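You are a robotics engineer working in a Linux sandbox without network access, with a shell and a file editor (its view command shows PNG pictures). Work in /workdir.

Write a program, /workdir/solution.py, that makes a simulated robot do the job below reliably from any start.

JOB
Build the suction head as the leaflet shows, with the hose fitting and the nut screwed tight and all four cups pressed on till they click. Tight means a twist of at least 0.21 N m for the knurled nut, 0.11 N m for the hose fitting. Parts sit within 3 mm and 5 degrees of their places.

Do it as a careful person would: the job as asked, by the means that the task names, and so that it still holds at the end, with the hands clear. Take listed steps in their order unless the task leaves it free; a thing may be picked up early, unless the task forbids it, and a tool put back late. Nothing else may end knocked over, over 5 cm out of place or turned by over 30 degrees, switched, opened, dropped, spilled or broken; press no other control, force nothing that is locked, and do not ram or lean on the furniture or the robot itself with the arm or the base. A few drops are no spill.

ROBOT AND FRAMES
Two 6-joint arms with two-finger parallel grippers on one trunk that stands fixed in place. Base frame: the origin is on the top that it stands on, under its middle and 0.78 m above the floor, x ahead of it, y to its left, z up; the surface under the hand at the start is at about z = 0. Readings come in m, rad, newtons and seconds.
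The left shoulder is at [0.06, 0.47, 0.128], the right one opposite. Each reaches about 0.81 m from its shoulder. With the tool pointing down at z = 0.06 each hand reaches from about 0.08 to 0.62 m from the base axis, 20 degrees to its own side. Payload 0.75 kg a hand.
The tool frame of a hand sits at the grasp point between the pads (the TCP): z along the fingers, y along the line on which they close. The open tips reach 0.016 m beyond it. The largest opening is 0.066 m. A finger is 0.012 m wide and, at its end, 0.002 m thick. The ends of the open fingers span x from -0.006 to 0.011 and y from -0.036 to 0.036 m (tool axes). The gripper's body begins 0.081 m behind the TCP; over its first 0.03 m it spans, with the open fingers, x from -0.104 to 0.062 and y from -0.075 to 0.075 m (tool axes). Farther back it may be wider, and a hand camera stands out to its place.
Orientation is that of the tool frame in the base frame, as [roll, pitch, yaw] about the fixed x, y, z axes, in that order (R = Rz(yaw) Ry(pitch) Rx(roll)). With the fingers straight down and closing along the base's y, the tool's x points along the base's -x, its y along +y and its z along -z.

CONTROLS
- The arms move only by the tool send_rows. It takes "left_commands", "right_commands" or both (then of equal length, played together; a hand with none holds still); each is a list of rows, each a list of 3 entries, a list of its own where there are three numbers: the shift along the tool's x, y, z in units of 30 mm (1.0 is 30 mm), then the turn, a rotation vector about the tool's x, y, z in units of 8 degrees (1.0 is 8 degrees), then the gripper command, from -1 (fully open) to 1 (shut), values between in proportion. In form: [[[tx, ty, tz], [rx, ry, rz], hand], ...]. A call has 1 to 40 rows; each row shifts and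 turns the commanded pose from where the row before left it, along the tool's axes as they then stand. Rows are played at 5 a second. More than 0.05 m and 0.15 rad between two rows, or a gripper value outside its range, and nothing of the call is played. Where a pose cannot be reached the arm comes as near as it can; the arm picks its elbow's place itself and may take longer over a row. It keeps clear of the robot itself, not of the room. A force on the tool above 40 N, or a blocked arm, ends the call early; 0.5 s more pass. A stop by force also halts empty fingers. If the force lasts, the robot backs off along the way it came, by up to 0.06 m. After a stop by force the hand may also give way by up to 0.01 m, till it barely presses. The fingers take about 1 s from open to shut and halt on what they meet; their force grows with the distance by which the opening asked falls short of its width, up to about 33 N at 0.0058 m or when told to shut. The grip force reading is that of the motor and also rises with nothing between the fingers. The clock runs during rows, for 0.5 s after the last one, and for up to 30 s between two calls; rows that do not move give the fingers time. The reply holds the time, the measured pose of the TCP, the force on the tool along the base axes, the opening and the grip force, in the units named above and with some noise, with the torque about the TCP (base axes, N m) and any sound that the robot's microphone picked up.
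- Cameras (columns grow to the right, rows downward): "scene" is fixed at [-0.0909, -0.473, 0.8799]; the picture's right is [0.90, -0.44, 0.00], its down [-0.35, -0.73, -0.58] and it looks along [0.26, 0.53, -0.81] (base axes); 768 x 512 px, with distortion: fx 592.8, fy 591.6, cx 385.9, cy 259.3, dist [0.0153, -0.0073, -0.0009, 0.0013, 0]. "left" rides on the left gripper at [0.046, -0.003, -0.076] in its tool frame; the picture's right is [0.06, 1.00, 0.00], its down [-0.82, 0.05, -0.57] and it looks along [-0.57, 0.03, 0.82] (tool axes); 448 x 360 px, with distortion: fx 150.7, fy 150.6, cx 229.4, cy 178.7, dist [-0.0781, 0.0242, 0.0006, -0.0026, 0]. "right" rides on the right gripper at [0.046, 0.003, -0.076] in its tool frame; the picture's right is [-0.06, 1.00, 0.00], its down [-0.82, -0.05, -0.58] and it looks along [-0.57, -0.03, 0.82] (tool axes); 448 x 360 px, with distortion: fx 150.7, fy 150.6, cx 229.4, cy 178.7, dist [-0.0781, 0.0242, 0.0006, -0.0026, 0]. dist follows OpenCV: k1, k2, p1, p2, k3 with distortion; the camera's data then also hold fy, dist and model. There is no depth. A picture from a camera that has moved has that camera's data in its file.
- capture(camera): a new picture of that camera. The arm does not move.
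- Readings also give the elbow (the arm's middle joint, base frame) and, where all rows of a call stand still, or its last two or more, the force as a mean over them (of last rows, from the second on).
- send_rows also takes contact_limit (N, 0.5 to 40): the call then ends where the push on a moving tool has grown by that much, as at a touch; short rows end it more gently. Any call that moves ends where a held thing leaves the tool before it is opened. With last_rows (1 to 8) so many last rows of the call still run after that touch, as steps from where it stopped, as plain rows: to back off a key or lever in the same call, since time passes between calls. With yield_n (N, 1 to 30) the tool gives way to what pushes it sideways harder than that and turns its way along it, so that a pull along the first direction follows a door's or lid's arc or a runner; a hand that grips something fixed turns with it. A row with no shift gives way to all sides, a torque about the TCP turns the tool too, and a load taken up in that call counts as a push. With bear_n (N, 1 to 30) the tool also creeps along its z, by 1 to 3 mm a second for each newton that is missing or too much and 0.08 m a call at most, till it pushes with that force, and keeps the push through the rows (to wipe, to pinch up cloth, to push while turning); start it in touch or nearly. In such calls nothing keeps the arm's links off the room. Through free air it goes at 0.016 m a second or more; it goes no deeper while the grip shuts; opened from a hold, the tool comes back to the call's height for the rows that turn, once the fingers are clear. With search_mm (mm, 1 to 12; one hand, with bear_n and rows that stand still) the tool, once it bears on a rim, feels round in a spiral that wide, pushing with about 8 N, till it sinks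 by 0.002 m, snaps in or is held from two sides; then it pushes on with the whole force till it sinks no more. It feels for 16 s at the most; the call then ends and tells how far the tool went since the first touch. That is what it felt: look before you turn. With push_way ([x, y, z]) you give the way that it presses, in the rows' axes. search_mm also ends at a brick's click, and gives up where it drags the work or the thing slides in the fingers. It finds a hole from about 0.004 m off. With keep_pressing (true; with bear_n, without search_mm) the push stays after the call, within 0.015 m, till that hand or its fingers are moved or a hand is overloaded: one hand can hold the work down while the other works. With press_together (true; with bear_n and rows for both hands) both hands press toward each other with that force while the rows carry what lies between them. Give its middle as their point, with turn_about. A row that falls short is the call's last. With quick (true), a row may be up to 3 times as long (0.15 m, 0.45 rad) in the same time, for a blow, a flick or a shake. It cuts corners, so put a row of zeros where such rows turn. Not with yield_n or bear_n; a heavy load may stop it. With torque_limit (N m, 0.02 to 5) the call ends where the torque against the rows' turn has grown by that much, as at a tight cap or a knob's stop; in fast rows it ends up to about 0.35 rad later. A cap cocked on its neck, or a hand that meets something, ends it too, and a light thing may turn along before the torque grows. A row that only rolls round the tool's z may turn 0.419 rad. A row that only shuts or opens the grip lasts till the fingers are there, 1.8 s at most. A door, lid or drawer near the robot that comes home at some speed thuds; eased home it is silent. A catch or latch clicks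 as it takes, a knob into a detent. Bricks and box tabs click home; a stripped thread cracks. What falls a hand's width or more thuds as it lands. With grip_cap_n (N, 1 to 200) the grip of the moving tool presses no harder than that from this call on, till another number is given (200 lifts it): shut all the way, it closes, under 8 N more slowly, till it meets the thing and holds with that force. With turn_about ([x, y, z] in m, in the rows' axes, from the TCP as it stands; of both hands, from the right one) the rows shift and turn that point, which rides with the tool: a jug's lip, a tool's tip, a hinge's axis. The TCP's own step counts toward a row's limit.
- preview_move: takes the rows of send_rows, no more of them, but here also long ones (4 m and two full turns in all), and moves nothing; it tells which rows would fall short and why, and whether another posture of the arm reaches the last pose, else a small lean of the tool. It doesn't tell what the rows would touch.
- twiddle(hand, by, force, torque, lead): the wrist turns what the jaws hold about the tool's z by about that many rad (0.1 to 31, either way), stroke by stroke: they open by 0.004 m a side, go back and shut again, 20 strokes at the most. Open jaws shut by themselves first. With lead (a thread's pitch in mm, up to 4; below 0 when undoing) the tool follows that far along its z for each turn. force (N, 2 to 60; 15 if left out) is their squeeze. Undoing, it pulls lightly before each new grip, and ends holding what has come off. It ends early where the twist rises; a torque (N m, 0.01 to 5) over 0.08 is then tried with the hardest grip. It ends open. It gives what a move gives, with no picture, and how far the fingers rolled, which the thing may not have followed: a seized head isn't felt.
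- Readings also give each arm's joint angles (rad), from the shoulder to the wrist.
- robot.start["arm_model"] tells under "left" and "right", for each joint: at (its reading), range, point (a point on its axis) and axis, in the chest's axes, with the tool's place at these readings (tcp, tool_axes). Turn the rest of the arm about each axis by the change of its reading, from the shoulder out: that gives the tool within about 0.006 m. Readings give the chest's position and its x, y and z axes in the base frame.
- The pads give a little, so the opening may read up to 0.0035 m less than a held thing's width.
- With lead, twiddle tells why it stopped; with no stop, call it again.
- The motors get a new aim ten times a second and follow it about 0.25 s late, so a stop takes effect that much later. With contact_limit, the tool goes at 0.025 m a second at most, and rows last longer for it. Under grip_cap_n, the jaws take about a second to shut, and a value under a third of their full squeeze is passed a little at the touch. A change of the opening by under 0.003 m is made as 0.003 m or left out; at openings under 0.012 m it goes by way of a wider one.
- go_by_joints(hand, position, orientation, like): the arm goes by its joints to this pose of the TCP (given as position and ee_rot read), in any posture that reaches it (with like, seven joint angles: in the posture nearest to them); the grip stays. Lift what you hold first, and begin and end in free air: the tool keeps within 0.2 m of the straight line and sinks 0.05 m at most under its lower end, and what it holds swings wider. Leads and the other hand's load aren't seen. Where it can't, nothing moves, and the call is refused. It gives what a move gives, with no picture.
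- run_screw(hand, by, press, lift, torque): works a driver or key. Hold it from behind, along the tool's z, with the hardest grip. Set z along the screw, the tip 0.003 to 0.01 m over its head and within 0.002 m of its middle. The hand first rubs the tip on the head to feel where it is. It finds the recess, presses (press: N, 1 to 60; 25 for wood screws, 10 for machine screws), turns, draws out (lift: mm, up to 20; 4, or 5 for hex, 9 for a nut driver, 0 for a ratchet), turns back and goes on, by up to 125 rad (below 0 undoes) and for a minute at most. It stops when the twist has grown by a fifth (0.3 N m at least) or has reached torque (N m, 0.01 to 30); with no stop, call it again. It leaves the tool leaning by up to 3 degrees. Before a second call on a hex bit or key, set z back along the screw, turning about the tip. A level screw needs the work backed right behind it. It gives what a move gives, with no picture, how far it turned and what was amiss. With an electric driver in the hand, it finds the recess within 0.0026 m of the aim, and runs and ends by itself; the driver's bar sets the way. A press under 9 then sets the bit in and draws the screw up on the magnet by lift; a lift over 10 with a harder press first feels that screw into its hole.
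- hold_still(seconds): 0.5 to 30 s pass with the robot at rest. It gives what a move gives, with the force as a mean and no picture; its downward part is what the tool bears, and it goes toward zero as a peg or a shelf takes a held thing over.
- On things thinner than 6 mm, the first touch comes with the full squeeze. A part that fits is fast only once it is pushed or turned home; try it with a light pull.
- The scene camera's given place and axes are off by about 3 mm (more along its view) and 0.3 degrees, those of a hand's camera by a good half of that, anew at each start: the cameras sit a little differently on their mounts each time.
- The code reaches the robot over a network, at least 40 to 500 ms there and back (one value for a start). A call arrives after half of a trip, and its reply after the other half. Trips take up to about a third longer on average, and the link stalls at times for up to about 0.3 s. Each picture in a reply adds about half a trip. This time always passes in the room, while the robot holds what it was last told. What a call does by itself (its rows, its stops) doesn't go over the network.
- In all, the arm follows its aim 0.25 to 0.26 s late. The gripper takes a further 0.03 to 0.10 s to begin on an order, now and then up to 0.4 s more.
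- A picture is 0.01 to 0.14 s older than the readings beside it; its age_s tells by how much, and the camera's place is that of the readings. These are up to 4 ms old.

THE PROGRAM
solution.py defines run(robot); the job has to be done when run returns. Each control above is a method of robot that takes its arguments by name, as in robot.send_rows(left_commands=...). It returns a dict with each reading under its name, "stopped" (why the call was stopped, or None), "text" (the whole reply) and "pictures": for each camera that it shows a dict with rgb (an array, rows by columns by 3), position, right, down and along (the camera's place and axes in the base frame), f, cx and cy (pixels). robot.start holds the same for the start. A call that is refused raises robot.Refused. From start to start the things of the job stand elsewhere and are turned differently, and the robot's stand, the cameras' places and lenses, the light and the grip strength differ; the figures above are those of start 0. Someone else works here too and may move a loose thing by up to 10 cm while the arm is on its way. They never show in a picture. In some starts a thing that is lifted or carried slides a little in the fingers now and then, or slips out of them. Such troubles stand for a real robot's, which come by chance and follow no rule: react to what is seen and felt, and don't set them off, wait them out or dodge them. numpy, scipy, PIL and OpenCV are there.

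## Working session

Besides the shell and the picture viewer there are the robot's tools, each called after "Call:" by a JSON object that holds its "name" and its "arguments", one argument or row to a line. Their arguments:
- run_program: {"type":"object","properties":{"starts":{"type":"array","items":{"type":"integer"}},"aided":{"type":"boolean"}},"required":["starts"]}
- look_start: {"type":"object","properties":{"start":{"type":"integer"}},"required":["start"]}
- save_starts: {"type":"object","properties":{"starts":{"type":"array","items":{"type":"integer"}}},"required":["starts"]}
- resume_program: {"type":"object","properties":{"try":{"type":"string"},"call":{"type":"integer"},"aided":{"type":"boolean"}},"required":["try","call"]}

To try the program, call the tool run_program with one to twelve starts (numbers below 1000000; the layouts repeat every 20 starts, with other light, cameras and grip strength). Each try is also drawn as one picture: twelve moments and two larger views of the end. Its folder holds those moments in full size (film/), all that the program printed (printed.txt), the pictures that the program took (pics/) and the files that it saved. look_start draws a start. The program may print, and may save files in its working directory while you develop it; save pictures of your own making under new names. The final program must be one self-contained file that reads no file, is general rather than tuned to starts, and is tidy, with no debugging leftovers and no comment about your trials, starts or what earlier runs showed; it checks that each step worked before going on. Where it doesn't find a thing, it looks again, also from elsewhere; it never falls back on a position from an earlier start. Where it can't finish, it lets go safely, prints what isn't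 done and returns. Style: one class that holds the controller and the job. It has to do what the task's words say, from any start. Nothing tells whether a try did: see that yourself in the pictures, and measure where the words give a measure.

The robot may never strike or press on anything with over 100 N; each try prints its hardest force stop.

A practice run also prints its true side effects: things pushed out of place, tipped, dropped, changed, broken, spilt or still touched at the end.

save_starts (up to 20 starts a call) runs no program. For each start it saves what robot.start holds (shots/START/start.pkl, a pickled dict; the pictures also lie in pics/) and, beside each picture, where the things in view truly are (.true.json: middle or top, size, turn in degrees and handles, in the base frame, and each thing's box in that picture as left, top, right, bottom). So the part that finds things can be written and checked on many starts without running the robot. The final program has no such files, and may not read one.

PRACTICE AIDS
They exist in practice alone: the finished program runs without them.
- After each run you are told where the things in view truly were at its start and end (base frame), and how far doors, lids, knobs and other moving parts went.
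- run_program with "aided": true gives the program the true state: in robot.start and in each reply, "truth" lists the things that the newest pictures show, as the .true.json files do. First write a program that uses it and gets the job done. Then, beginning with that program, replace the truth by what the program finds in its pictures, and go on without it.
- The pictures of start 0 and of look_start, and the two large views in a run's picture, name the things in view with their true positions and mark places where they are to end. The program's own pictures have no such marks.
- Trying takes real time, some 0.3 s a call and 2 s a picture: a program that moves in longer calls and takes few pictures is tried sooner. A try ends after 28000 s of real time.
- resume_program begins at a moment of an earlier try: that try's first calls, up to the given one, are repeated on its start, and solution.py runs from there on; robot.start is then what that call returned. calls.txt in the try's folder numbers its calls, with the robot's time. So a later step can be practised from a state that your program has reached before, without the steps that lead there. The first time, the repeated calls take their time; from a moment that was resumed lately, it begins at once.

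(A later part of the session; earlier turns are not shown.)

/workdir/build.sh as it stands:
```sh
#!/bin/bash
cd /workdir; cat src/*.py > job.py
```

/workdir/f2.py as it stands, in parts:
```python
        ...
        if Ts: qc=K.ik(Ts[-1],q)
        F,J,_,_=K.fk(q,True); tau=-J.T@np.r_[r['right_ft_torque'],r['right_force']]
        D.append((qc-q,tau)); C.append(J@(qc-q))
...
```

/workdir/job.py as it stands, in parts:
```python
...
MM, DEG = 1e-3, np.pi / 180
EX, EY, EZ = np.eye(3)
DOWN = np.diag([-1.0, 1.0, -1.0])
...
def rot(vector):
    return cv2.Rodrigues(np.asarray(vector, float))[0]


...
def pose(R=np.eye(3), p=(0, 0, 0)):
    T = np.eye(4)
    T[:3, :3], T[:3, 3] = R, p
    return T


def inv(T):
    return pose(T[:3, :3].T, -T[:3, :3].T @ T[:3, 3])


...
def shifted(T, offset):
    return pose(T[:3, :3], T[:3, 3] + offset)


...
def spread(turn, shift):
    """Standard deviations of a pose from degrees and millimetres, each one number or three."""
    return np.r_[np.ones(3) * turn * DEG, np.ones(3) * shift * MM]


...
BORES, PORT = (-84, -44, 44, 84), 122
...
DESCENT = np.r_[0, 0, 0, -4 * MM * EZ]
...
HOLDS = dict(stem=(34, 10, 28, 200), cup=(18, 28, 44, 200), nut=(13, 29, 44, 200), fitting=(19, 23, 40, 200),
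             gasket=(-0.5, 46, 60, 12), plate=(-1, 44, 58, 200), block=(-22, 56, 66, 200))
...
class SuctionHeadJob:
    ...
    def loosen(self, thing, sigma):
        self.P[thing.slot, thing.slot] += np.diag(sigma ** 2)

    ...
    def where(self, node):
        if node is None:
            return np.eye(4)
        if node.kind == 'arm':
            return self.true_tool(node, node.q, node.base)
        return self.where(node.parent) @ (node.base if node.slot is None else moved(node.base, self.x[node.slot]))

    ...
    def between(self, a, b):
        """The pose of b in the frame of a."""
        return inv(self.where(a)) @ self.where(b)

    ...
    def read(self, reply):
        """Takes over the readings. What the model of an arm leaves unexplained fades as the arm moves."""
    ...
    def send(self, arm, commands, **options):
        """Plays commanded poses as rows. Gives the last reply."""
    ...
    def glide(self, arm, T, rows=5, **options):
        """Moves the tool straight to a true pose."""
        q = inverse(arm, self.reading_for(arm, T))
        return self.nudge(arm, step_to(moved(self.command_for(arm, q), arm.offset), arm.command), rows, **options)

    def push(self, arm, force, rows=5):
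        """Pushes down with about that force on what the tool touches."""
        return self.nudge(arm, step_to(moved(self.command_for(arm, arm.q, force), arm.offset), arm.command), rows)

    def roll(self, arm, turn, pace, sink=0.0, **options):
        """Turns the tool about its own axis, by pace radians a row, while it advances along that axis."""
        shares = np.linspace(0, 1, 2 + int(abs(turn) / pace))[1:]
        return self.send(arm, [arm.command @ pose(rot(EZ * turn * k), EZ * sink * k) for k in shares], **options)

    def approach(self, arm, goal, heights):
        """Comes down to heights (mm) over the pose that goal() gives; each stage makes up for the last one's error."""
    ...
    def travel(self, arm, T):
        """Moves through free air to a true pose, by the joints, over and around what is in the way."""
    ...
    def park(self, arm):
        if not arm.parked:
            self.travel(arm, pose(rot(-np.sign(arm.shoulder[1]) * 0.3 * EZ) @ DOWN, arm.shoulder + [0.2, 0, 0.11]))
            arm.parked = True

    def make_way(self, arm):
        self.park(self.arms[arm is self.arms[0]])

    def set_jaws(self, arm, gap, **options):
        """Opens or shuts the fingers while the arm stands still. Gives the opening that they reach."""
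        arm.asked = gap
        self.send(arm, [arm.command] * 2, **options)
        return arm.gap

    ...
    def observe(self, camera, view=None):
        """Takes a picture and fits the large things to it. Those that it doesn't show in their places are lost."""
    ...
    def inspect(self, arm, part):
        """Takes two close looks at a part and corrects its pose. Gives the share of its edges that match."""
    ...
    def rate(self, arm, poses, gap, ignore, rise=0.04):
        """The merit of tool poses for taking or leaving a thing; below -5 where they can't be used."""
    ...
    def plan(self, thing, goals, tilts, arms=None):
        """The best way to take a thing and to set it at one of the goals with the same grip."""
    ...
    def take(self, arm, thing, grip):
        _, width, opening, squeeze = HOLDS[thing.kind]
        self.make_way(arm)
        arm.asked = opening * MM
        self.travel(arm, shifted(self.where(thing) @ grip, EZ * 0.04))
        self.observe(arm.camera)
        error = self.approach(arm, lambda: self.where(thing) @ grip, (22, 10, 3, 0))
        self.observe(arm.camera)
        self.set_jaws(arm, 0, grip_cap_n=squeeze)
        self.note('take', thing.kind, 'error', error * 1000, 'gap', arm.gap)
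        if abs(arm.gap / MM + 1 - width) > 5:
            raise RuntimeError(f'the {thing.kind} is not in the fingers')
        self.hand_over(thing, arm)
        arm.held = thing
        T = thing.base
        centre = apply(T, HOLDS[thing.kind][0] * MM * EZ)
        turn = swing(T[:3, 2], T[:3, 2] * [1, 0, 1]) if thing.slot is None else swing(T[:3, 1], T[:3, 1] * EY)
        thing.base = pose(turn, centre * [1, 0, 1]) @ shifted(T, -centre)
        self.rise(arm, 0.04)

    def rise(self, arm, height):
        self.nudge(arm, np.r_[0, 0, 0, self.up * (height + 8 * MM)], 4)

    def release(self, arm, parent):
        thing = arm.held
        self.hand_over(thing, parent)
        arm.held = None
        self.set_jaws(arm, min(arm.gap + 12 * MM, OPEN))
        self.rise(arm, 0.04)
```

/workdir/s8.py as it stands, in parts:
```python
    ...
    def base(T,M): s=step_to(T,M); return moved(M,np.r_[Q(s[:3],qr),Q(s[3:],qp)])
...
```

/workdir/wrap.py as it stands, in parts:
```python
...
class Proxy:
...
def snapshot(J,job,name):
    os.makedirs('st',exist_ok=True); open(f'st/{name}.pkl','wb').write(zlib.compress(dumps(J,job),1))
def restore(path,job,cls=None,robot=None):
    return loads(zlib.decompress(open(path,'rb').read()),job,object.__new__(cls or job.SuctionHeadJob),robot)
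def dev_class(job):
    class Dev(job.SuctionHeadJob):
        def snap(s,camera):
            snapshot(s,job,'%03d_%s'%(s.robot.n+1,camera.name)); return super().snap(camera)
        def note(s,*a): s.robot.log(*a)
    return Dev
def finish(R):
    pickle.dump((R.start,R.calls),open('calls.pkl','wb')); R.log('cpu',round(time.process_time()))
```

```bash
cd /workdir && cut -c1-170 runs/024_start3/log.txt
```

```text
[13 228s] touch 3 pos [-63.    0.3  19.4] tilt [-0.   0.3] F [-0.4, -0.2, 2.9] gap 0.0202 0.1
[14 230s] touch 1 pos [-62.7   0.6  18.2] tilt [0.  0.2] F [-1.4, 3.3, 6.9] gap 0.0205 0.0
[15 232s] touch -1 pos [-62.7   0.6  18.2] tilt [0.  0.2] F [0.9, -1.7, 11.8] gap 0.0205 1.1
[16 234s] touch -3 pos [-62.7   0.7  18.2] tilt [0.1 0.3] F [1.3, -1.6, 14.7] gap 0.0205 1.0
[17 236s] touch -6 pos [-62.7   0.8  18.2] tilt [0.3 0.3] F [-0.3, 1.8, 17.4] gap 0.0209 1.2
[27 253s] touch 3 pos [63.9  0.5 18.6] tilt [-0.  0.] F [-0.3, -3.3, 1.8] gap 0.0194 0.1
[28 255s] touch 1 pos [63.9  0.5 18.5] tilt [-0. -0.] F [-0.6, -3.9, 7.2] gap 0.0194 0.0
[29 257s] touch -1 pos [63.9  0.5 18.5] tilt [-0. -0.] F [-0.4, -2.3, 10.9] gap 0.0194 0.1
[30 259s] touch -3 pos [63.9  0.6 18.5] tilt [-0.  0.] F [-0.6, -2.7, 14.9] gap 0.0198 1.0
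[31 261s] touch -6 pos [63.8  0.7 18.5] tilt [-0.1  0. ] F [-0.6, -2.7, 20.6] gap 0.0202 1.4
[33 262s] plan gasket left 3.0920497120767645 0.0
[42 280s] take gasket error [-6.6 -4.3 -0.1  0.3 -1.2  1.6] gap 0.0457
[44 282s] {'board': (135, 0.9407407407407408), 'block': (18, 0.8333333333333334), 'gasket': (142, 0.8565152069599299), 'plate': (181, 0.8926278438768993)}
[46 285s] {'board': (77, 1.0), 'block': (0, 0.0), 'gasket': (142, 0.8426352033047786), 'plate': (49, 0.9795918367346939)}
[48 289s] [6.5 0.8 1.2 0.2 0.3 0.4]
[49 289s] {'board': (70, 1.0), 'block': (0, 0.0), 'gasket': (142, 0.8353815764255043), 'plate': (36, 0.9444444444444444)}
[51 294s] [ 1.4 -0.3  0.5  0.5 -0.6  0.5]
[51 294s] entry pos [-0.4 -0.1 29.9] tilt [-0.1  0. ] F [-1.5, 4.1, 0.6] gap 0.0457 10.1
[56 301s] 5 pos [0.2 1.1 7.4] tilt [-0.2 -0.2] F [2.3, -7.6, 11.4] gap 0.0457 9.9
[57 303s] 2 pos [-0.   0.8  5.5] tilt [-0.3 -0.1] F [-0.6, 1.6, 9.3] gap 0.0457 10.1
[58 305s] 0 pos [0.  0.8 5.5] tilt [-0.3 -0.1] F [-0.1, 0.4, 14.3] gap 0.0457 9.8
[59 307s] -2 pos [0.2 0.8 5.5] tilt [-0.4 -0.1] F [1.2, -0.4, 14.9] gap 0.0457 10.1
[60 309s] -4 pos [0.2 0.9 5.5] tilt [-0.5 -0.1] F [-0.2, 0.6, 18.5] gap 0.0457 10.0
[64 312s] {'board': (71, 1.0), 'block': (117, 0.9126482259916177), 'gasket': (160, 0.9), 'plate': (32, 0.9375)} [[-1000.      0.9    -0.9     0.6]
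 [   -0.9 -1000.     -2.9     0.4]
 [   -0.9    -2.9  1000.      0.4]]
[68 317s] inspect stem 0.45 [-0.   0.  39.  -0.5  0.  -0.1] 0
[68 317s] plan stem left 3.0840274487064585 10.0
[76 331s] take stem error [-0.9 -0.8 -2.2  0.2  0.9  0.2] gap 0.0086
[78 333s] {'board': (94, 0.9165049217315965), 'block': (55, 0.8545454545454545), 'gasket': (46, 0.9347826086956522), 'plate': (0, 0.0)}
[80 336s] {'board': (47, 1.0), 'block': (60, 0.9183350574159832), 'gasket': (87, 0.896551724137931), 'plate': (117, 0.8888888888888888)}
[82 340s] [-0.5 -1.9  0.4  1.6 -0.  -0.2]
[83 340s] {'board': (39, 1.0), 'block': (52, 0.9086920814626371), 'gasket': (71, 0.8666182952602322), 'plate': (103, 0.8932038834951457)}
[85 344s] [ 2.2  2.7 -4.2 -0.9 -0.1  0.5]
[85 344s] entry pos [84.   1.1  4. ] tilt [-0.1 -0.1] F [2.1, -3.1, 3.1] gap 0.0086 33.0
[86 346s] 11 pos [84.4  1.   0.8] tilt [-0.4 -0.1] F [1.0, -0.8, 3.2] gap 0.0086 32.8
[87 348s] 5 pos [84.   0.5 -4.9] tilt [-0.  -0.1] F [0.7, -1.2, 4.3] gap 0.0086 32.6
[88 349s] 0 pos [ 84.7   0.3 -11.6] tilt [ 0. -0.] F [0.8, -4.4, 4.7] gap 0.0086 33.0
[89 351s] -3 pos [ 84.9   0.5 -11.7] tilt [-0.  -0.1] F [2.2, -5.4, 9.4] gap 0.0086 33.3
[97 361s] inspect stem 0.43 [ -0.4  -0.1 -74.    0.    0.2  -0.1] 0
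[97 361s] plan stem left 3.1985019542931847 0.0
[105 375s] take stem error [ 0.3 -2.7 -7.1  0.7 -0.4  1.1] gap 0.0086
[107 377s] {'board': (124, 0.9584530940902355), 'block': (9, 1.0), 'gasket': (0, 0.0), 'plate': (0, 0.0)}
[109 381s] {'board': (47, 1.0), 'block': (66, 0.9712433839362393), 'gasket': (87, 0.8735632183908046), 'plate': (69, 0.9565217391304348)}
[111 385s] [ 9.7  1.3  5.1 -0.1  0.6 -2.3]
[112 385s] {'board': (42, 1.0), 'block': (64, 0.9007035897873146), 'gasket': (74, 0.8648648648648649), 'plate': (52, 0.9230769230769231)}
[114 389s] [-0.4 -2.5 -5.5  0.2 -0.6  1. ]
[114 389s] entry pos [43.4 -0.2  3.5] tilt [0.  0.1] F [-1.0, 3.6, 1.8] gap 0.0086 33.3
[115 391s] 11 pos [44.3  0.3 -0.8] tilt [ 0.1 -0.1] F [0.3, 0.8, 2.7] gap 0.0086 32.9
[116 393s] 5 pos [44.1  0.1 -7.2] tilt [ 0.1 -0.1] F [-0.3, 3.6, 3.3] gap 0.0086 32.8
[117 395s] 0 pos [ 44.6   0.3 -10.4] tilt [ 0.1 -0.2] F [0.6, 0.2, 5.1] gap 0.0086 32.9
[118 397s] -3 pos [ 44.6   0.5 -12.6] tilt [ 0.1 -0.2] F [1.1, -1.7, 8.9] gap 0.0086 33.4
[126 406s] inspect stem 0.44 [ 0.  -0.   5.6 -0.4 -0.2  0. ] 0
[126 406s] plan stem left 3.1979399855565074 0.0
[134 420s] take stem error [ 0.4 -6.   1.8 -0.2 -0.1  1. ] gap 0.0086
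[136 422s] {'board': (126, 0.9682539682539683), 'block': (0, 0.0), 'gasket': (0, 0.0), 'plate': (0, 0.0)}
[138 426s] {'board': (44, 1.0), 'block': (73, 0.9549607410113761), 'gasket': (87, 0.8045977011494253), 'plate': (0, 0.0)}
[140 430s] [10.5 -0.1  1.8  0.9  1.8 -1. ]
[141 430s] {'board': (40, 1.0), 'block': (72, 0.8394323702062867), 'gasket': (81, 0.8395061728395061), 'plate': (0, 0.0)}
[143 434s] [ 2.1 -1.5 -0.7  0.3 -1.1  1.4]
[143 434s] entry pos [-45.1  -0.3   3.1] tilt [-0.1  0.1] F [-1.3, 5.3, 0.6] gap 0.0086 33.1
[144 436s] 11 pos [-45.   -0.2  -0. ] tilt [0.2 0.2] F [-2.8, 5.3, 2.7] gap 0.0086 33.1
[145 438s] 5 pos [-43.8   0.2  -5.9] tilt [0.2 0.2] F [0.6, -1.4, 3.6] gap 0.0086 33.1
[146 440s] 0 pos [-43.7   0.5 -11. ] tilt [0.2 0.1] F [0.4, -1.1, 4.0] gap 0.0086 33.0
[147 442s] -3 pos [-43.6   0.4 -12.5] tilt [0.2 0.1] F [0.3, -1.6, 8.2] gap 0.0086 33.4
[155 451s] inspect stem 0.49 [ 0.   0.  99.2  0.2  0.2  0.1] 0
[155 451s] plan stem left 3.1966618939910627 0.0
[163 465s] take stem error [-4.6 -7.2  0.   0.9 -1.1  0.9] gap 0.0086
[165 466s] {'board': (94, 0.9787234042553191), 'block': (42, 0.9780415961131416), 'gasket': (36, 0.9166666666666666), 'plate': (0, 0.0)}
[167 469s] {'board': (76, 0.9078947368421053), 'block': (37, 0.8378378378378378), 'gasket': (53, 0.6981132075471698), 'plate': (24, 0.8523936604656148)}
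[169 473s] [12.1  1.2  1.2  1.2  1.   0.2]
[170 473s] {'board': (64, 0.96875), 'block': (53, 0.7273408567094519), 'gasket': (36, 0.8582771466228), 'plate': (26, 0.7835240178262656)}
[172 477s] [-0.9 -1.6  0.3 -0.8 -0.1  0.2]
[172 477s] entry pos [-84.2   0.8   4.3] tilt [0. 0.] F [-1.4, 2.8, 2.6] gap 0.0086 32.8
[173 479s] 11 pos [-83.    1.5   0.5] tilt [-0.  -0.1] F [0.8, -0.2, 8.2] gap 0.0086 33.1
[174 481s] 5 pos [-81.    2.    0.3] tilt [-0.7 -0.4] F [0.7, -1.8, 15.5] gap 0.0086 33.2
[175 483s] 0 pos [-79.3   3.   -0.5] tilt [-1.2 -0.6] F [0.6, 1.6, 18.6] gap 0.0086 32.6
[176 485s] -3 pos [-80.4   1.5  -9.2] tilt [-0.7 -0.4] F [0.5, -0.5, 10.7] gap 0.0086 32.5
[181 492s] STEMS
[181 492s] plan plate right 3.1596054675989205 0.0
[189 506s] take plate error [ 2.8 -2.3 -0.1  0.4  0.3  0.2] gap 0.0439
[191 507s] {'board': (151, 0.9203065829789777), 'block': (12, 1.0), 'gasket': (0, 0.0), 'plate': (141, 0.8652482269503546)}
[193 510s] {'board': (142, 0.9532117061896886), 'block': (0, 0.0), 'gasket': (0, 0.0), 'plate': (141, 0.7943262411347518)}
[195 514s] [-7.3  2.7  0.7  0.3 -0.7 -2.2]
[196 514s] {'board': (153, 0.9848649166357817), 'block': (0, 0.0), 'gasket': (0, 0.0), 'plate': (141, 0.811352911944452)}
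[198 518s] [ 5.1 -1.1  0.4  0.3  1.1  2. ]
[198 518s] entry pos [ 1.2 -0.2 43.5] tilt [-0.3  0.1] F [-2.3, -6.4, -0.8] gap 0.0439 32.7
[199 520s] 32 pos [ 0.3  0.1 40.8] tilt [-0.3  0.1] F [0.1, -0.9, 1.4] gap 0.0439 32.9
[200 522s] 28 pos [-0.7  0.5 38. ] tilt [-0.1  0.1] F [-0.1, 2.0, 2.2] gap 0.0439 33.1
[201 524s] 24 pos [-0.9  0.8 33.9] tilt [-0.1 -0. ] F [1.0, 1.8, 4.1] gap 0.0439 32.8
[202 526s] 20 pos [-0.9  1.  30.4] tilt [-0.1 -0.1] F [0.6, 2.6, 3.6] gap 0.0439 33.0
[203 528s] 15 pos [-1.1  1.  24.9] tilt [-0.1 -0.1] F [0.8, 2.6, 4.0] gap 0.0439 33.1
[204 530s] 10 pos [-1.4  1.1 20.3] tilt [-0.1 -0.1] F [0.2, 1.9, 3.5] gap 0.0439 33.1
[205 532s] 5 pos [-1.2  0.8 14.7] tilt [-0.   0.1] F [0.8, 4.1, 3.0] gap 0.0439 32.8
[206 534s] 0 pos [-1.5  1.1 10.2] tilt [-0.   0.1] F [0.2, 2.4, 3.1] gap 0.0439 33.6
[207 536s] -3 pos [-1.4  1.1  8. ] tilt [-0.   0.1] F [0.2, 2.4, 4.0] gap 0.0439 32.9
[211 539s] {'board': (214, 0.9279311507119373), 'block': (98, 0.7448979591836735), 'gasket': (0, 0.0), 'plate': (129, 0.9069767441860465)} [[-1000.      0.2     0.6    -0
 [   -0.2  -999.7    24.      1. ]
 [    0.6    24.    999.7     8.2]]
[212 544s] PLATE
[212 544s] cpu 13
```

```bash
cd /workdir
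tail -1 runs/024_start3/calls.txt; cat > solution.py <<'E'
import sys; sys.path.insert(0,'/workdir')
import job,wrap,pickle
from job import *
def run(robot):
    R=wrap.Proxy(robot); J=wrap.restore('/workdir/runs/024_start3/st/plate.pkl',job,wrap.dev_class(job),R); J.read(robot.start)
    for p in J.parts:
        if p.kind=='stem': p.base[2,3]=-.013
    def show(tag,a,ref=None):
        r=R.last; T=J.between(ref or J.block,a.held or a); R.log(tag,'pos',T[:3,3]*1000,'tilt',T[:2,2]/DEG,'q6 %.2f'%a.q[5],'F',r[a.name+'_force'],'T %.3f'%(r[a.name+'_ft_torque']@a.base[:3,2]),'gap',a.gap,r[a.name+'_finger_force'])
    def put(p,at,entry,tilts,deep=(-2,-4)):
        pl=J.plan(p,[J.where(J.block)@pose(p=np.array(at)*MM)],tilts); a=pl.arm; R.log('plan',p.kind,a.name,pl.merit,pl.tilt/DEG)
        J.take(a,p,pl.grip); v=J.observe(a.camera); R.log(v.scores)
        G=inv(J.where(J.block))@pl.goal; tool=lambda:J.where(J.block)@G@inv(J.between(a,p))
        J.travel(a,shifted(tool(),EZ*(entry+25)*MM)); v=J.observe(a.camera); R.log(v.scores); R.log(J.approach(a,tool,(entry+14,entry+7))*1000); v=J.observe(a.camera); R.log(v.scores)
        R.log(J.approach(a,tool,(entry+4,entry+1.5))*1000); show('entry',a)
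        return a,tool
    try:
        p=J.nut; J.inspect(J.arms[0],p)
        a,tool=put(p,(0,0,16),13,np.zeros(1))
        for h in(12,10,8,6): J.glide(a,shifted(tool(),EZ*h*MM)); show(h,a)
        J.observe(a.camera); wrap.snapshot(J,job,'nuton'); R.log('NUTON')
        for k in range(12):
            q=a.q[5]; r=J.roll(a,2.6-q,.2,(2.6-q)/6.28*1.25*MM,torque_limit=.07); show('turned %.2f'%(a.q[5]-q),a)
            if r['stopped']: break
            J.set_jaws(a,.04); show('open',a); J.roll(a,-2.6-a.q[5],.41); show('back',a); J.set_jaws(a,0); show('shut',a)
        a.offset=DESCENT; J.push(a,12); show('push',a); wrap.snapshot(J,job,'nutseat'); R.log('NUTSEAT')
        for k in range(30):
            J.roll(a,.03,.1); show('step',a)
            if R.last[a.name+'_ft_torque']@a.base[:3,2]<-.45: break
        J.release(a,J.block); p.base=pose(p=[0,0,.016]); J.loosen(J.block,spread([0,0,2],[4,4,0])); J.observe(a.camera); J.park(a); wrap.snapshot(J,job,'nut'); R.log('NUT')
        p=[p for p in J.parts if p.kind=='cup'][0]; J.inspect(J.arms[1],p)
        a,tool=put(p,(44,0,33),10,np.zeros(1))
        for h in(9,7,5,3,1): J.glide(a,shifted(tool(),EZ*h*MM)); show(h,a)
        for f in (5,8,11,14,17,20,23,26): J.push(a,f); show('push %d'%f,a)
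        J.observe(a.camera); J.release(a,J.block); J.observe(a.camera); J.park(a)
    finally: wrap.finish(R)
E
```

```text
338 543.5 s send_rows
```

Call:
{"name": "resume_program", "arguments": {
  "try": "runs/024_start3",
  "call": 338
}}

```text
start 3: the program crashed; ended at 763 s after 105 calls; force stops 0; side effects: head cup is still touched; picture: runs/025_start3/film.png
truly, at the start (base frame, m): manifold block middle [0.232, -0.013, 0.037], turned -90.0 degrees; fibre gasket middle [0.367, 0.157, 0.016], turned -90.0 degrees; clamp plate middle [0.367, -0.093, 0.018], turned -90.0 degrees; cup stem middle [0.305, 0.164, 0.034], turned -84.0 degrees; cup stem middle [0.153, 0.15, 0.028], turned 13.0 degrees; cup stem middle [0.299, 0.354, 0.034], turned 119.0 degrees; cup stem middle [0.249, 0.349, 0.034], turned -97.0 degrees; bellows cup middle [0.185, -0.294, 0.019], turned 39.0 degrees; bellows cup middle [0.383, -0.295, 0.019], turned 39.0 degrees; bellows cup middle [0.286, -0.181, 0.019], turned -112.0 degrees; bellows cup middle [0.3, -0.105, 0.019], turned -33.0 degrees; knurled nut middle [0.169, 0.096, 0.016], turned 79.0 degrees; hose fitting middle [0.358, -0.227, 0.017], turned 145.0 degrees; suction kit board middle [0.292, 0.032, 0.012], turned -90.0 degrees; suction head leaflet middle [0.525, 0.225, 0.133], turned -90.0 degrees; letter m middle [0.511, -0.038, 0.03], turned -98.0 degrees
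truly, at the end (base frame, m): manifold block middle [0.232, -0.013, 0.037], turned -91.0 degrees; fibre gasket middle [0.232, 0.002, 0.039], turned -91.0 degrees; clamp plate middle [0.232, 0.003, 0.05], turned -91.0 degrees; cup stem middle [0.234, 0.086, 0.053], turned -104.0 degrees; cup stem middle [0.23, -0.082, 0.053], turned 15.0 degrees; cup stem middle [0.231, -0.042, 0.053], turned 73.0 degrees; cup stem middle [0.233, 0.046, 0.053], turned -134.0 degrees; bellows cup middle [0.186, -0.294, 0.019], turned 37.0 degrees; bellows cup middle [0.384, -0.296, 0.019], turned 39.0 degrees; bellows cup middle [0.287, -0.181, 0.019], turned -112.0 degrees; bellows cup middle [0.301, -0.105, 0.019], turned -33.0 degrees; knurled nut middle [0.232, 0.002, 0.064], turned -65.0 degrees; hose fitting middle [0.23, -0.12, 0.047], turned 117.0 degrees; suction kit board middle [0.293, 0.032, 0.012], turned -90.0 degrees; suction head leaflet middle [0.525, 0.225, 0.133], turned -90.0 degrees; letter a middle [0.59, -0.314, 0.072], turned -11.0 degrees
Traceback (most recent call last):
  File "solution.py", line 32, in run
    a,tool=put(p,(44,0,33),10,np.zeros(1))
           ~~~^^^^^^^^^^^^^^^^^^^^^^^^^^^^
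  File "solution.py", line 12, in put
    J.take(a,p,pl.grip); v=J.observe(a.camera); R.log(v.scores)
    ~~~~~~^^^^^^^^^^^^^
  File "/workdir/job.py", line 1245, in take
    raise RuntimeError(f'the {thing.kind} is not in the fingers')
RuntimeError: the cup is not in the fingers
```

```bash
cd /workdir && cut -c1-170 runs/025_start3/log.txt
```

```text
[4 551s] inspect nut 0.45 [-117.6  -63.5 2810.5    1.4    0.3    0.5] 5
[4 551s] plan nut left 3.1676559514953557 0.0
[12 567s] take nut error [-9.8  2.9  4.8 -0.1 -2.   2.2] gap 0.0295
[14 569s] {'board': (115, 0.9320163413302577), 'block': (16, 1.0), 'gasket': (0, 0.0), 'plate': (71, 0.8136085964645431)}
[16 572s] {'board': (62, 1.0), 'block': (37, 0.9403417479898648), 'gasket': (28, 1.0), 'plate': (88, 0.9318181818181818)}
[18 576s] [ 8.9  2.5  2.9  1.5  1.  -1. ]
[19 576s] {'board': (55, 1.0), 'block': (32, 0.875), 'gasket': (24, 1.0), 'plate': (76, 0.9605263157894737)}
[21 580s] [-6.2 -3.5  4.6  1.7 -0.5 -0.5]
[21 580s] entry pos [-0.6 -1.7 31. ] tilt [0.4 0.2] q6 -0.01 F [-3.2, 6.5, 3.7] T -0.005 gap 0.0292 33.1
[22 582s] 12 pos [ 2.2  0.6 30.6] tilt [-0.6 -0.2] q6 -0.01 F [-0.4, -0.7, 7.3] T -0.007 gap 0.0292 33.1
[23 584s] 10 pos [ 2.3  0.8 30.6] tilt [-0.6 -0.2] q6 -0.01 F [1.0, -3.0, 11.1] T -0.026 gap 0.0292 33.3
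[24 585s] 8 pos [ 3.3  1.5 30.5] tilt [-0.8 -0.3] q6 -0.01 F [-0.4, -2.8, 12.2] T -0.028 gap 0.0292 33.3
[25 587s] 6 pos [ 4.1  1.8 30.3] tilt [-1.1 -0.4] q6 -0.01 F [1.2, -4.0, 13.2] T 0.013 gap 0.0292 32.9
[26 587s] NUTON
[27 593s] turned 2.61 pos [-0.8 -0.9 21.4] tilt [0.1 0.4] q6 2.60 F [-0.6, 0.2, 5.2] T -0.040 gap 0.0277 32.9
[28 594s] open pos [-0.7  0.4 21.6] tilt [0.1 0.1] q6 2.60 F [1.3, -3.5, 3.1] T -0.068 gap 0.0396 0.1
[29 597s] back pos [-2.2  2.5 20.2] tilt [ 0.3 -0.2] q6 -2.59 F [0.2, 0.4, 2.1] T 0.001 gap 0.0396 0.0
[30 598s] shut pos [-2.   0.7 20.1] tilt [ 0.4 -0. ] q6 -2.59 F [-0.9, -0.6, 3.6] T 0.022 gap 0.0281 32.7
[31 608s] turned 5.18 pos [-1.1 -1.2 19.3] tilt [0.3 0.3] q6 2.59 F [-0.6, 1.2, 1.9] T -0.060 gap 0.0277 32.8
[32 610s] open pos [-1.5  0.1 18.8] tilt [0.4 0.1] q6 2.59 F [-0.1, -0.5, -0.1] T -0.064 gap 0.04 0.0
[33 613s] back pos [-2.6  2.1 19. ] tilt [ 0.6 -0.2] q6 -2.59 F [-0.3, -1.2, 2.0] T 0.010 gap 0.04 0.0
[34 614s] shut pos [-2.1  0.6 18.8] tilt [ 0.5 -0. ] q6 -2.59 F [0.8, -1.7, 2.9] T -0.002 gap 0.0284 33.0
[35 623s] turned 5.17 pos [-1.4 -1.3 17.8] tilt [0.5 0.4] q6 2.58 F [1.5, -5.8, 4.1] T -0.054 gap 0.0284 32.8
[36 625s] open pos [-2.1  0.6 17.7] tilt [0.5 0.4] q6 2.60 F [-3.1, 7.0, -1.4] T 0.016 gap 0.0403 0.0
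[37 628s] back pos [-2.7  2.1 17.5] tilt [0.7 0.1] q6 -2.59 F [-2.1, 4.6, -0.6] T 0.073 gap 0.0403 0.1
[38 629s] shut pos [-2.8  0.8 17.6] tilt [0.7 0.1] q6 -2.60 F [-0.5, 0.5, 1.2] T 0.010 gap 0.0288 32.9
[39 640s] turned 5.19 pos [-2.1 -1.8 16.7] tilt [0.8 0.5] q6 2.59 F [0.2, -1.3, 1.0] T -0.019 gap 0.0288 32.8
[40 642s] open pos [-1.8 -0.2 16.5] tilt [0.5 0.4] q6 2.60 F [0.5, -4.2, 0.7] T -0.044 gap 0.0396 0.0
[41 645s] back pos [-3.2  1.6 16.5] tilt [ 1. -0.] q6 -2.59 F [-0.8, 0.0, 0.8] T -0.022 gap 0.0396 0.0
[42 646s] shut pos [-2.6  0.6 16.5] tilt [ 0.8 -0. ] q6 -2.59 F [2.2, -7.2, 2.5] T 0.054 gap 0.0284 33.1
[43 654s] turned 5.18 pos [-2.1 -1.4 15.4] tilt [0.6 0.4] q6 2.59 F [-2.0, 4.3, -0.4] T -0.057 gap 0.0284 32.8
[44 655s] open pos [-2.2  0.  15.5] tilt [0.6 0.3] q6 2.60 F [1.6, -3.9, 0.7] T -0.004 gap 0.0403 0.0
[45 659s] back pos [-3.7  1.4 15.5] tilt [1.  0.1] q6 -2.59 F [-2.4, 5.8, -1.6] T 0.034 gap 0.0403 0.1
[46 660s] shut pos [-3.6  1.  15.9] tilt [1.  0.2] q6 -2.60 F [-1.2, 1.0, 0.3] T -0.012 gap 0.0277 32.6
[47 670s] turned 5.19 pos [-3.8 -2.  15. ] tilt [1.2 0.5] q6 2.59 F [-0.8, 0.4, 1.4] T -0.070 gap 0.0277 33.5
[48 671s] open pos [-3.8 -0.1 15.6] tilt [1.1 0.5] q6 2.60 F [-2.8, 6.7, -2.6] T -0.021 gap 0.0396 0.0
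[49 675s] back pos [-3.8  1.4 16. ] tilt [1.1 0.1] q6 -2.59 F [0.1, 0.2, -0.9] T 0.009 gap 0.0396 0.0
[50 676s] shut pos [-3.4  0.1 15.8] tilt [1.  0.1] q6 -2.60 F [-0.6, 0.6, -0.1] T 0.029 gap 0.0281 33.0
[51 686s] turned 5.20 pos [-2.3 -0.9 15.2] tilt [0.8 0.4] q6 2.60 F [-1.4, -0.5, -1.0] T 0.000 gap 0.0277 33.1
[52 687s] open pos [-2.5  0.5 15.2] tilt [0.7 0.4] q6 2.60 F [1.3, -4.6, 0.6] T -0.034 gap 0.0396 0.0
[53 690s] back pos [-3.3  1.8 15.5] tilt [1.  0.1] q6 -2.59 F [0.6, -0.4, 0.3] T -0.013 gap 0.0396 0.1
[54 692s] shut pos [-2.8  0.2 15.4] tilt [0.9 0.1] q6 -2.59 F [0.1, 0.2, 0.3] T 0.076 gap 0.0284 33.3
[55 701s] turned 5.18 pos [-2.1 -0.6 14.6] tilt [0.8 0.4] q6 2.58 F [-3.3, 8.6, 0.7] T -0.116 gap 0.0281 32.6
[56 702s] open pos [-2.5 -0.4 14.7] tilt [0.9 0.4] q6 2.60 F [0.1, -3.1, 0.9] T 0.007 gap 0.04 0.1
[57 705s] back pos [-3.4  1.8 15.2] tilt [ 1. -0.] q6 -2.59 F [2.0, -7.2, 1.2] T 0.037 gap 0.04 0.0
[58 707s] shut pos [-2.3 -0.  15. ] tilt [0.9 0. ] q6 -2.59 F [1.8, -8.5, 0.8] T 0.041 gap 0.0284 33.0
[59 709s]    send_rows stopped: stopped in row 8 (left hand): the torque grew by the amount asked; the commanded pose is now the measured one {'stopped in row 8 (left han
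[59 709s] turned 1.10 pos [-1.6 -1.7 14.7] tilt [ 0.9 -0. ] q6 -1.49 F [-1.2, 3.9, 0.4] T 0.244 gap 0.0277 32.8
[60 711s] push pos [-1.5 -1.6 14.7] tilt [ 0.8 -0.1] q6 -1.50 F [3.5, -8.4, 7.2] T 0.151 gap 0.0277 32.7
[60 711s] NUTSEAT
[61 712s] step pos [-1.5 -1.6 14.7] tilt [ 0.8 -0.1] q6 -1.50 F [1.8, -7.7, 7.8] T -0.088 gap 0.0277 33.5
[62 713s] step pos [-1.4 -1.7 14.7] tilt [ 0.7 -0.1] q6 -1.49 F [1.7, -6.7, 5.9] T -0.255 gap 0.0277 32.8
[63 714s] step pos [-1.4 -1.6 14.6] tilt [ 0.7 -0.1] q6 -1.46 F [1.0, -3.9, 5.4] T -0.229 gap 0.0277 33.3
[64 715s] step pos [-1.4 -1.6 14.7] tilt [ 0.7 -0. ] q6 -1.43 F [0.7, -4.5, 6.4] T -0.231 gap 0.0277 32.9
[65 716s] step pos [-1.4 -1.6 14.7] tilt [ 0.6 -0.1] q6 -1.40 F [1.3, -4.8, 6.2] T -0.240 gap 0.0277 32.9
[66 716s] step pos [-1.4 -1.6 14.5] tilt [0.6 0. ] q6 -1.37 F [1.3, -3.9, 6.1] T -0.290 gap 0.0277 33.1
[67 717s] step pos [-1.5 -1.6 14.6] tilt [ 0.7 -0.1] q6 -1.34 F [0.9, -4.9, 6.3] T -0.230 gap 0.0277 33.1
[68 718s] step pos [-1.4 -1.6 14.5] tilt [ 0.6 -0.1] q6 -1.31 F [0.5, -4.1, 5.5] T -0.289 gap 0.0277 33.5
[69 719s] step pos [-1.4 -1.6 14.5] tilt [ 0.6 -0. ] q6 -1.28 F [1.5, -5.0, 6.6] T -0.280 gap 0.0277 33.7
[70 720s] step pos [-1.4 -1.5 14.5] tilt [ 0.6 -0. ] q6 -1.25 F [0.3, -4.3, 6.6] T -0.298 gap 0.0277 32.4
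[71 721s] step pos [-1.4 -1.5 14.5] tilt [0.5 0. ] q6 -1.22 F [0.1, -3.7, 6.0] T -0.329 gap 0.0277 32.5
[72 722s] step pos [-1.5 -1.5 14.5] tilt [0.5 0. ] q6 -1.19 F [0.4, -5.0, 5.9] T -0.303 gap 0.0277 32.5
[73 723s] step pos [-1.5 -1.5 14.5] tilt [0.5 0.1] q6 -1.16 F [0.3, -4.8, 5.1] T -0.271 gap 0.0277 33.0
[74 724s] step pos [-1.3 -1.6 14.6] tilt [0.4 0.1] q6 -1.13 F [0.6, -4.5, 5.6] T -0.304 gap 0.0277 33.2
[75 724s] step pos [-1.3 -1.6 14.6] tilt [0.4 0.1] q6 -1.11 F [-0.7, 0.4, 3.3] T -0.388 gap 0.0277 33.4
[76 725s] step pos [-1.4 -1.5 14.6] tilt [0.4 0.1] q6 -1.07 F [0.7, -3.7, 6.0] T -0.325 gap 0.0277 32.7
[77 726s] step pos [-1.4 -1.5 14.6] tilt [0.5 0.1] q6 -1.05 F [0.4, -3.6, 5.9] T -0.375 gap 0.0277 32.8
[78 727s] step pos [-1.4 -1.3 14.5] tilt [0.4 0. ] q6 -1.02 F [-1.1, 0.9, 4.1] T -0.420 gap 0.0277 32.6
[79 728s] step pos [-1.4 -1.3 14.5] tilt [0.4 0.1] q6 -0.98 F [1.1, -3.5, 5.2] T -0.335 gap 0.0277 33.1
[80 729s] step pos [-1.4 -1.2 14.5] tilt [0.4 0.1] q6 -0.96 F [-0.6, 0.5, 2.8] T -0.394 gap 0.0277 32.6
[81 730s] step pos [-1.4 -1.1 14.5] tilt [0.3 0.1] q6 -0.93 F [-0.6, -1.2, 4.0] T -0.324 gap 0.0277 33.3
[82 731s] step pos [-1.4 -1.1 14.5] tilt [0.4 0.1] q6 -0.90 F [-1.3, 1.2, 3.4] T -0.424 gap 0.0277 33.0
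[83 732s] step pos [-1.5 -0.8 14.5] tilt [0.4 0.2] q6 -0.87 F [0.4, -4.7, 4.9] T -0.355 gap 0.0277 33.4
[84 733s] step pos [-1.6 -0.7 14.5] tilt [0.3 0.1] q6 -0.84 F [-1.9, 4.3, 2.4] T -0.430 gap 0.0274 33.0
[85 734s] step pos [-1.6 -0.6 14.5] tilt [0.3 0. ] q6 -0.82 F [-2.0, 3.4, 2.9] T -0.422 gap 0.0274 33.0
[86 734s] step pos [-1.5 -0.6 14.5] tilt [0.3 0. ] q6 -0.79 F [-2.3, 3.3, 2.2] T -0.422 gap 0.0274 32.7
[87 735s] step pos [-1.5 -0.5 14.4] tilt [0.2 0.1] q6 -0.75 F [0.1, -0.8, 5.3] T -0.396 gap 0.0274 32.9
[88 736s] step pos [-1.5 -0.4 14.4] tilt [0.2 0.1] q6 -0.73 F [-0.6, 4.2, 2.3] T -0.502 gap 0.0274 33.1
[93 744s] NUT
[97 750s] inspect cup 0.7 [-0.  -0.  63.8  0.3 -0.1 -0. ] 0
[97 750s] plan cup right 3.1965396756181255 0.0
[105 763s] take cup error [-1.  -0.7  0.5  0.5  0.4  0.1] gap 0.018
[105 763s] cpu 5
```

```bash
cd /workdir && ls runs/025_start3/film runs/025_start3/pics | tail -32 | tr '\n' ' '; grep -n "" runs/025_start3/calls.txt | sed -n '431p;443p'
```

```text
08_526s.png 09_623s.png 10_701s.png 11_763s.png  runs/025_start3/pics: 391_left.json 391_left.png 393_left.json 393_left.png 396_left.json 396_left.png 401_left.json 401_left.png 404_left.json 404_left.png 406_left.json 406_left.png 409_left.json 409_left.png 417_left.json 417_left.png 486_left.json 486_left.png 490_right.json 490_right.png 492_right.json 492_right.png 494_right.json 494_right.png 499_right.json 499_right.png 431:431 744.2 s send_rows
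443:443 763.0 s send_rows
```

View /workdir/runs/025_start3/film.png

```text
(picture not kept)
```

```bash
cd /workdir
cat > solution.py <<'E'
import sys; sys.path.insert(0,'/workdir')
import job,wrap,pickle
from job import *
def run(robot):
    R=wrap.Proxy(robot); J=wrap.restore('/workdir/runs/025_start3/st/nut.pkl',job,wrap.dev_class(job),R); J.read(robot.start)
    def show(tag,a,ref=None):
        r=R.last; T=J.between(ref or J.block,a.held or a); R.log(tag,'pos',T[:3,3]*1000,'tilt',T[:2,2]/DEG,'F',r[a.name+'_force'],'gap',a.gap,r[a.name+'_finger_force'])
    def put(p,at,entry,tilts,deep=(-2,-4)):
        pl=J.plan(p,[J.where(J.block)@pose(p=np.array(at)*MM)],tilts); a=pl.arm; R.log('plan',p.kind,a.name,pl.merit,pl.tilt/DEG)
        J.take(a,p,pl.grip); v=J.observe(a.camera)
        G=inv(J.where(J.block))@pl.goal; tool=lambda:J.where(J.block)@G@inv(J.between(a,p))
        J.travel(a,shifted(tool(),EZ*(entry+25)*MM)); v=J.observe(a.camera); R.log(J.approach(a,tool,(entry+14,entry+7))*1000); v=J.observe(a.camera)
        R.log(J.approach(a,tool,(entry+4,entry+1.5))*1000); show('entry',a)
        return a,tool
    try:
        cups=[p for p in J.parts if p.kind=='cup']
        for p,x,hold in zip(cups,(-84,-44,44,84),((18,24,44,8),(10,22,44,8),(8,19,44,15),(18,22,44,15))):
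            job.HOLDS['cup']=hold; J.inspect(J.arms[1],p)
            a,tool=put(p,(x,0,33),10,np.arange(-20,21,5)*DEG)
            for h in(8,5,2): J.glide(a,shifted(tool(),EZ*h*MM)); show(h,a)
            for f in (5,10,15,20,25): J.push(a,f); show('push %d'%f,a)
            J.observe(a.camera); J.push(a,0); J.release(a,J.block); J.observe(a.camera)
        J.park(a); wrap.snapshot(J,job,'cups')
    finally: wrap.finish(R)
E
sed -i 's/if abs(arm.gap \/ MM + 1 - width) > 5:/if abs(arm.gap \/ MM + 1 - width) > 7:/' src/f_plan.py; ./build.sh
```

```text
(no output)
```

Call:
{"name": "resume_program", "arguments": {
  "try": "runs/025_start3",
  "call": 431
}}

```text
start 3: the program ran to its end; ended at 965 s after 137 calls; force stops 0; side effects: none; picture: runs/026_start3/film.png
truly, at the start (base frame, m): manifold block middle [0.232, -0.013, 0.037], turned -90.0 degrees; fibre gasket middle [0.367, 0.157, 0.016], turned -90.0 degrees; clamp plate middle [0.367, -0.093, 0.018], turned -90.0 degrees; cup stem middle [0.305, 0.164, 0.034], turned -84.0 degrees; cup stem middle [0.153, 0.15, 0.028], turned 13.0 degrees; cup stem middle [0.299, 0.354, 0.034], turned 119.0 degrees; cup stem middle [0.249, 0.349, 0.034], turned -97.0 degrees; bellows cup middle [0.185, -0.294, 0.019], turned 39.0 degrees; bellows cup middle [0.383, -0.295, 0.019], turned 39.0 degrees; bellows cup middle [0.286, -0.181, 0.019], turned -112.0 degrees; bellows cup middle [0.3, -0.105, 0.019], turned -33.0 degrees; knurled nut middle [0.169, 0.096, 0.016], turned 79.0 degrees; hose fitting middle [0.358, -0.227, 0.017], turned 145.0 degrees; suction kit board middle [0.292, 0.032, 0.012], turned -90.0 degrees; suction head leaflet middle [0.525, 0.225, 0.133],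 turned -90.0 degrees; letter m middle [0.511, -0.038, 0.03], turned -98.0 degrees
truly, at the end (base frame, m): manifold block middle [0.232, -0.012, 0.037], turned -91.0 degrees; fibre gasket middle [0.232, 0.002, 0.039], turned -91.0 degrees; clamp plate middle [0.232, 0.003, 0.05], turned -91.0 degrees; cup stem middle [0.234, 0.086, 0.053], turned -104.0 degrees; cup stem middle [0.231, -0.082, 0.053], turned 14.0 degrees; cup stem middle [0.231, -0.042, 0.053], turned 73.0 degrees; cup stem middle [0.233, 0.047, 0.053], turned -134.0 degrees; bellows cup middle [0.233, 0.086, 0.085], turned 143.0 degrees; bellows cup middle [0.234, 0.047, 0.085], turned 170.0 degrees; bellows cup middle [0.231, -0.082, 0.084], turned -91.0 degrees; bellows cup middle [0.231, -0.041, 0.085], turned 2.0 degrees; knurled nut middle [0.232, 0.003, 0.064], turned -65.0 degrees; hose fitting middle [0.23, -0.119, 0.047], turned 117.0 degrees; suction head leaflet middle [0.525, 0.225, 0.133], turned -90.0 degrees; letter w middle [0.609, -0.384, 0.072], turned -101.0 degrees; letter a middle [0.59, -0.314, 0.072], turned -11.0 degrees
```

```bash
cd /workdir && cut -c1-170 runs/026_start3/log.txt
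```

```text
[4 750s] inspect cup 0.69 [ 0.   0.  63.9  0.4 -0.3  0. ] 0
[4 750s] plan cup right 2.9760958485544062 14.999999999999998
[12 764s] take cup error [-1.7 -1.1 -3.1 -0.1 -0.2 -0. ] gap 0.0238
[18 773s] [-16.    3.8   1.4  -0.3  -0.3  -4.8]
[21 778s] [ 0.6  0.1  0.1 -0.4  0.5  0.6]
[21 778s] entry pos [-83.5   0.4  43.8] tilt [-0. -0.] F [-3.8, -9.8, -0.4] gap 0.027 9.9
[22 779s] 8 pos [-84.1   0.7  43.5] tilt [0.1 0. ] F [0.7, 1.7, 5.6] gap 0.027 9.6
[23 781s] 5 pos [-84.1   0.7  40.3] tilt [ 0.1 -0. ] F [0.5, 4.1, 4.5] gap 0.027 9.3
[24 783s] 2 pos [-84.5   0.7  37.7] tilt [0.2 0. ] F [0.0, 2.5, 4.9] gap 0.027 9.9
[25 785s] push 5 pos [-82.9   0.4  35.2] tilt [-0.3  0.1] F [-4.4, -15.5, 2.0] gap 0.027 9.1
[26 787s] push 10 pos [-83.2   0.3  34.7] tilt [-0.3  0.1] F [-4.8, -14.0, 6.3] gap 0.027 10.0
[27 789s] push 15 pos [-81.3  -0.4  21.6] tilt [-1.7  0.6] F [-3.7, -10.0, 1.6] gap 0.0234 5.8
[28 791s] push 20 pos [-79.5  -1.2   9.1] tilt [-2.9  1.2] F [-1.1, -0.4, 10.4] gap 0.0209 6.6
[29 793s] push 25 pos [-79.5  -1.2   8.9] tilt [-3.   1.3] F [-5.4, -16.4, 19.6] gap 0.0209 5.6
[38 805s] inspect cup 0.73 [  -0.1    0.  -148.6    0.3    1.1    0.1] 0
[38 805s] plan cup right 3.143553809405085 5.0
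[46 819s] take cup error [-0.6  3.6  0.8 -0.6 -0.2  0.7] gap 0.0212
[52 828s] [-9.2  4.1  1.1 -1.2 -0.2 -1.8]
[55 833s] [-2.2  2.1  1.3 -1.2  0.6 -0.6]
[55 833s] entry pos [-43.5   1.3  45.1] tilt [ 0.1 -0.1] F [-0.5, -1.0, 4.6] gap 0.0245 6.8
[56 834s] 8 pos [-43.3   0.   39.9] tilt [-0.3  0.3] F [-4.0, -10.0, -0.4] gap 0.0245 7.6
[57 836s] 5 pos [-43.9   0.3  38.4] tilt [-0.2  0.2] F [1.3, 4.0, 5.0] gap 0.0245 6.6
[58 838s] 2 pos [-43.8   0.4  35.7] tilt [-0.2  0.2] F [1.0, 4.7, 5.9] gap 0.0245 6.8
[59 840s] push 5 pos [-44.    0.3  35.3] tilt [-0.   0.3] F [0.3, 0.3, 8.2] gap 0.0245 7.2
[60 842s] push 10 pos [-43.8  -0.1  32.3] tilt [-0.3  0.4] F [-0.2, -0.2, 9.0] gap 0.0238 5.1
[61 844s] push 15 pos [-43.2  -0.8  22.3] tilt [-1.   0.8] F [2.5, 7.3, 9.4] gap 0.0212 6.6
[62 846s] push 20 pos [-42.4  -0.5  16.8] tilt [-1.8  0.8] F [-3.3, -13.4, 13.4] gap 0.0194 5.5
[63 848s] push 25 pos [-42.5  -0.6  16.8] tilt [-1.8  1. ] F [-4.9, -16.3, 20.8] gap 0.0194 5.8
[72 859s] inspect cup 0.8 [-0.   0.   6.8  0.   0.2  0.1] 0
[72 859s] plan cup right 3.162620672553345 0.0
[80 874s] take cup error [ 3.8 -1.3  1.2  0.   0.6  1. ] gap 0.018
[86 883s] [-6.2  5.2  8.3 -2.   0.8 -1.4]
[89 887s] [-2.3  0.7  2.2 -0.7  0.4 -0.4]
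[89 887s] entry pos [44.5  0.8 44.9] tilt [ 0.1 -0. ] F [1.4, 3.6, 4.3] gap 0.0238 17.1
[90 889s] 8 pos [44.   0.6 42.5] tilt [ 0.1 -0. ] F [1.6, 0.7, 4.6] gap 0.0238 17.5
[91 891s] 5 pos [44.   0.5 39.9] tilt [0.3 0. ] F [1.0, 1.2, 5.0] gap 0.0238 17.2
[92 893s] 2 pos [43.7  0.2 36.6] tilt [0.3 0. ] F [0.7, 1.9, 4.3] gap 0.0238 17.5
[93 895s] push 5 pos [44.4 -0.3 34.9] tilt [0.1 0.1] F [0.4, -3.1, 4.0] gap 0.0238 17.0
[94 897s] push 10 pos [44.2 -0.4 34.8] tilt [0.1 0.1] F [-0.7, -2.3, 11.6] gap 0.0238 17.1
[95 899s] push 15 pos [43.9 -0.5 34.6] tilt [-0.   0.2] F [-0.5, -2.9, 14.6] gap 0.0238 16.7
[96 900s] push 20 pos [43.8 -0.4 34.3] tilt [-0.   0.2] F [-4.3, -10.3, 15.8] gap 0.0238 16.9
[97 902s] push 25 pos [43.6 -0.2 33.8] tilt [-0.1  0.1] F [-2.1, -5.2, 20.7] gap 0.0238 16.9
[106 913s] inspect cup 0.71 [ -0.3  -0.1 -60.1  -0.2  -0.6   0.1] 0
[106 913s] plan cup right 3.19568254249706 0.0
[114 927s] take cup error [-2.  -4.2 -5.   0.3 -1.1 -0.3] gap 0.0223
[120 936s] [-7.8  5.7  7.4 -2.1  0.9 -1. ]
[123 940s] [-3.1 -1.5  1.1 -0.4 -0.2 -0.8]
[123 940s] entry pos [83.8  0.4 45.3] tilt [0.2 0.1] F [1.2, 1.8, 4.6] gap 0.027 16.6
[124 942s] 8 pos [83.1  0.4 43.5] tilt [ 0.3 -0. ] F [2.3, 4.1, 8.4] gap 0.027 16.8
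[125 944s] 5 pos [83.5 -0.1 39.6] tilt [ 0.2 -0.1] F [0.8, 2.2, 5.0] gap 0.027 16.7
[126 946s] 2 pos [83.2 -0.1 36.2] tilt [ 0.2 -0.1] F [0.4, 1.5, 5.1] gap 0.027 17.3
[127 948s] push 5 pos [83.   0.1 35.7] tilt [ 0.3 -0.2] F [1.8, 2.4, 8.7] gap 0.027 16.6
[128 950s] push 10 pos [83.6 -0.1 35.2] tilt [ 0.1 -0.2] F [-2.4, -6.3, 6.7] gap 0.027 16.5
[129 952s] push 15 pos [83.2  0.  34.8] tilt [ 0.1 -0.3] F [0.0, -0.8, 14.4] gap 0.027 17.2
[130 953s]    send_rows stopped: None {'heard': 'snap'}
[130 953s] push 20 pos [83.5 -0.2 33.8] tilt [-0.1 -0.2] F [-1.3, -0.3, 18.6] gap 0.027 17.2
[131 955s] push 25 pos [83.9 -0.  31.1] tilt [-0.4 -0.3] F [-0.4, -2.0, 17.1] gap 0.0263 14.6
[137 965s] cpu 12
```

```bash
cd /workdir
tail -1 runs/026_start3/calls.txt; cat > solution.py <<'E'
import sys; sys.path.insert(0,'/workdir')
import job,wrap,pickle
from job import *
def run(robot):
    R=wrap.Proxy(robot); J=wrap.restore('/workdir/runs/026_start3/st/cups.pkl',job,wrap.dev_class(job),R); J.read(robot.start)
    def show(tag,a,ref=None):
        r=R.last; T=J.between(ref or J.block,a); R.log(tag,'pos',T[:3,3]*1000,'tilt',T[:2,2]/DEG,'F',r[a.name+'_force'],'gap',a.gap,r[a.name+'_finger_force'])
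    try:
        cups=[p for p in J.parts if p.kind=='cup']
        for p,x in zip(cups,BORES): p.base=pose(p=np.array([x,0,34])*MM)
        for a,x,mode in ((J.arms[0],-84,'bear'),(J.arms[0],-44,'push'),(J.arms[1],44,'grip')):
            J.make_way(a); a.asked=0 if mode!='grip' else .044
            Ts=[J.where(J.block)@pose(p=[x*MM,0,.06])@pose(rot(EZ*k*np.pi/2)@DOWN)@pose(p=[-.005,0,-.018] if mode!='grip' else [0,0,-.002]) for k in range(4)]
            T=Ts[np.argmax(J.rate(a,np.array(Ts),a.asked,cups))]
            J.travel(a,shifted(T,EZ*.04)); J.observe(a.camera); J.approach(a,lambda:T,(22,12,6,2)); J.observe(a.camera); show('over',a)
            if mode=='grip': J.approach(a,lambda:T,(0,)); J.set_jaws(a,0,grip_cap_n=200); show('shut',a)
            else:
                for h in(-2,-6,-10): J.glide(a,shifted(T,EZ*h*MM)); show('touch %d'%h,a)
            for f in (6,9,12,15,18,21,24,27,30):
                r=J.push(a,f) if mode=='push' else J.send(a,[a.command]*8,bear_n=f)
                show('%s %d'%(mode,f),a)
                if 'heard' in r: break
            J.observe(a.camera)
            if mode=='grip': J.set_jaws(a,.044)
            J.rise(a,.05)
        J.park(a)
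    finally: wrap.finish(R)
E
```

```text
568 965.2 s send_rows
```

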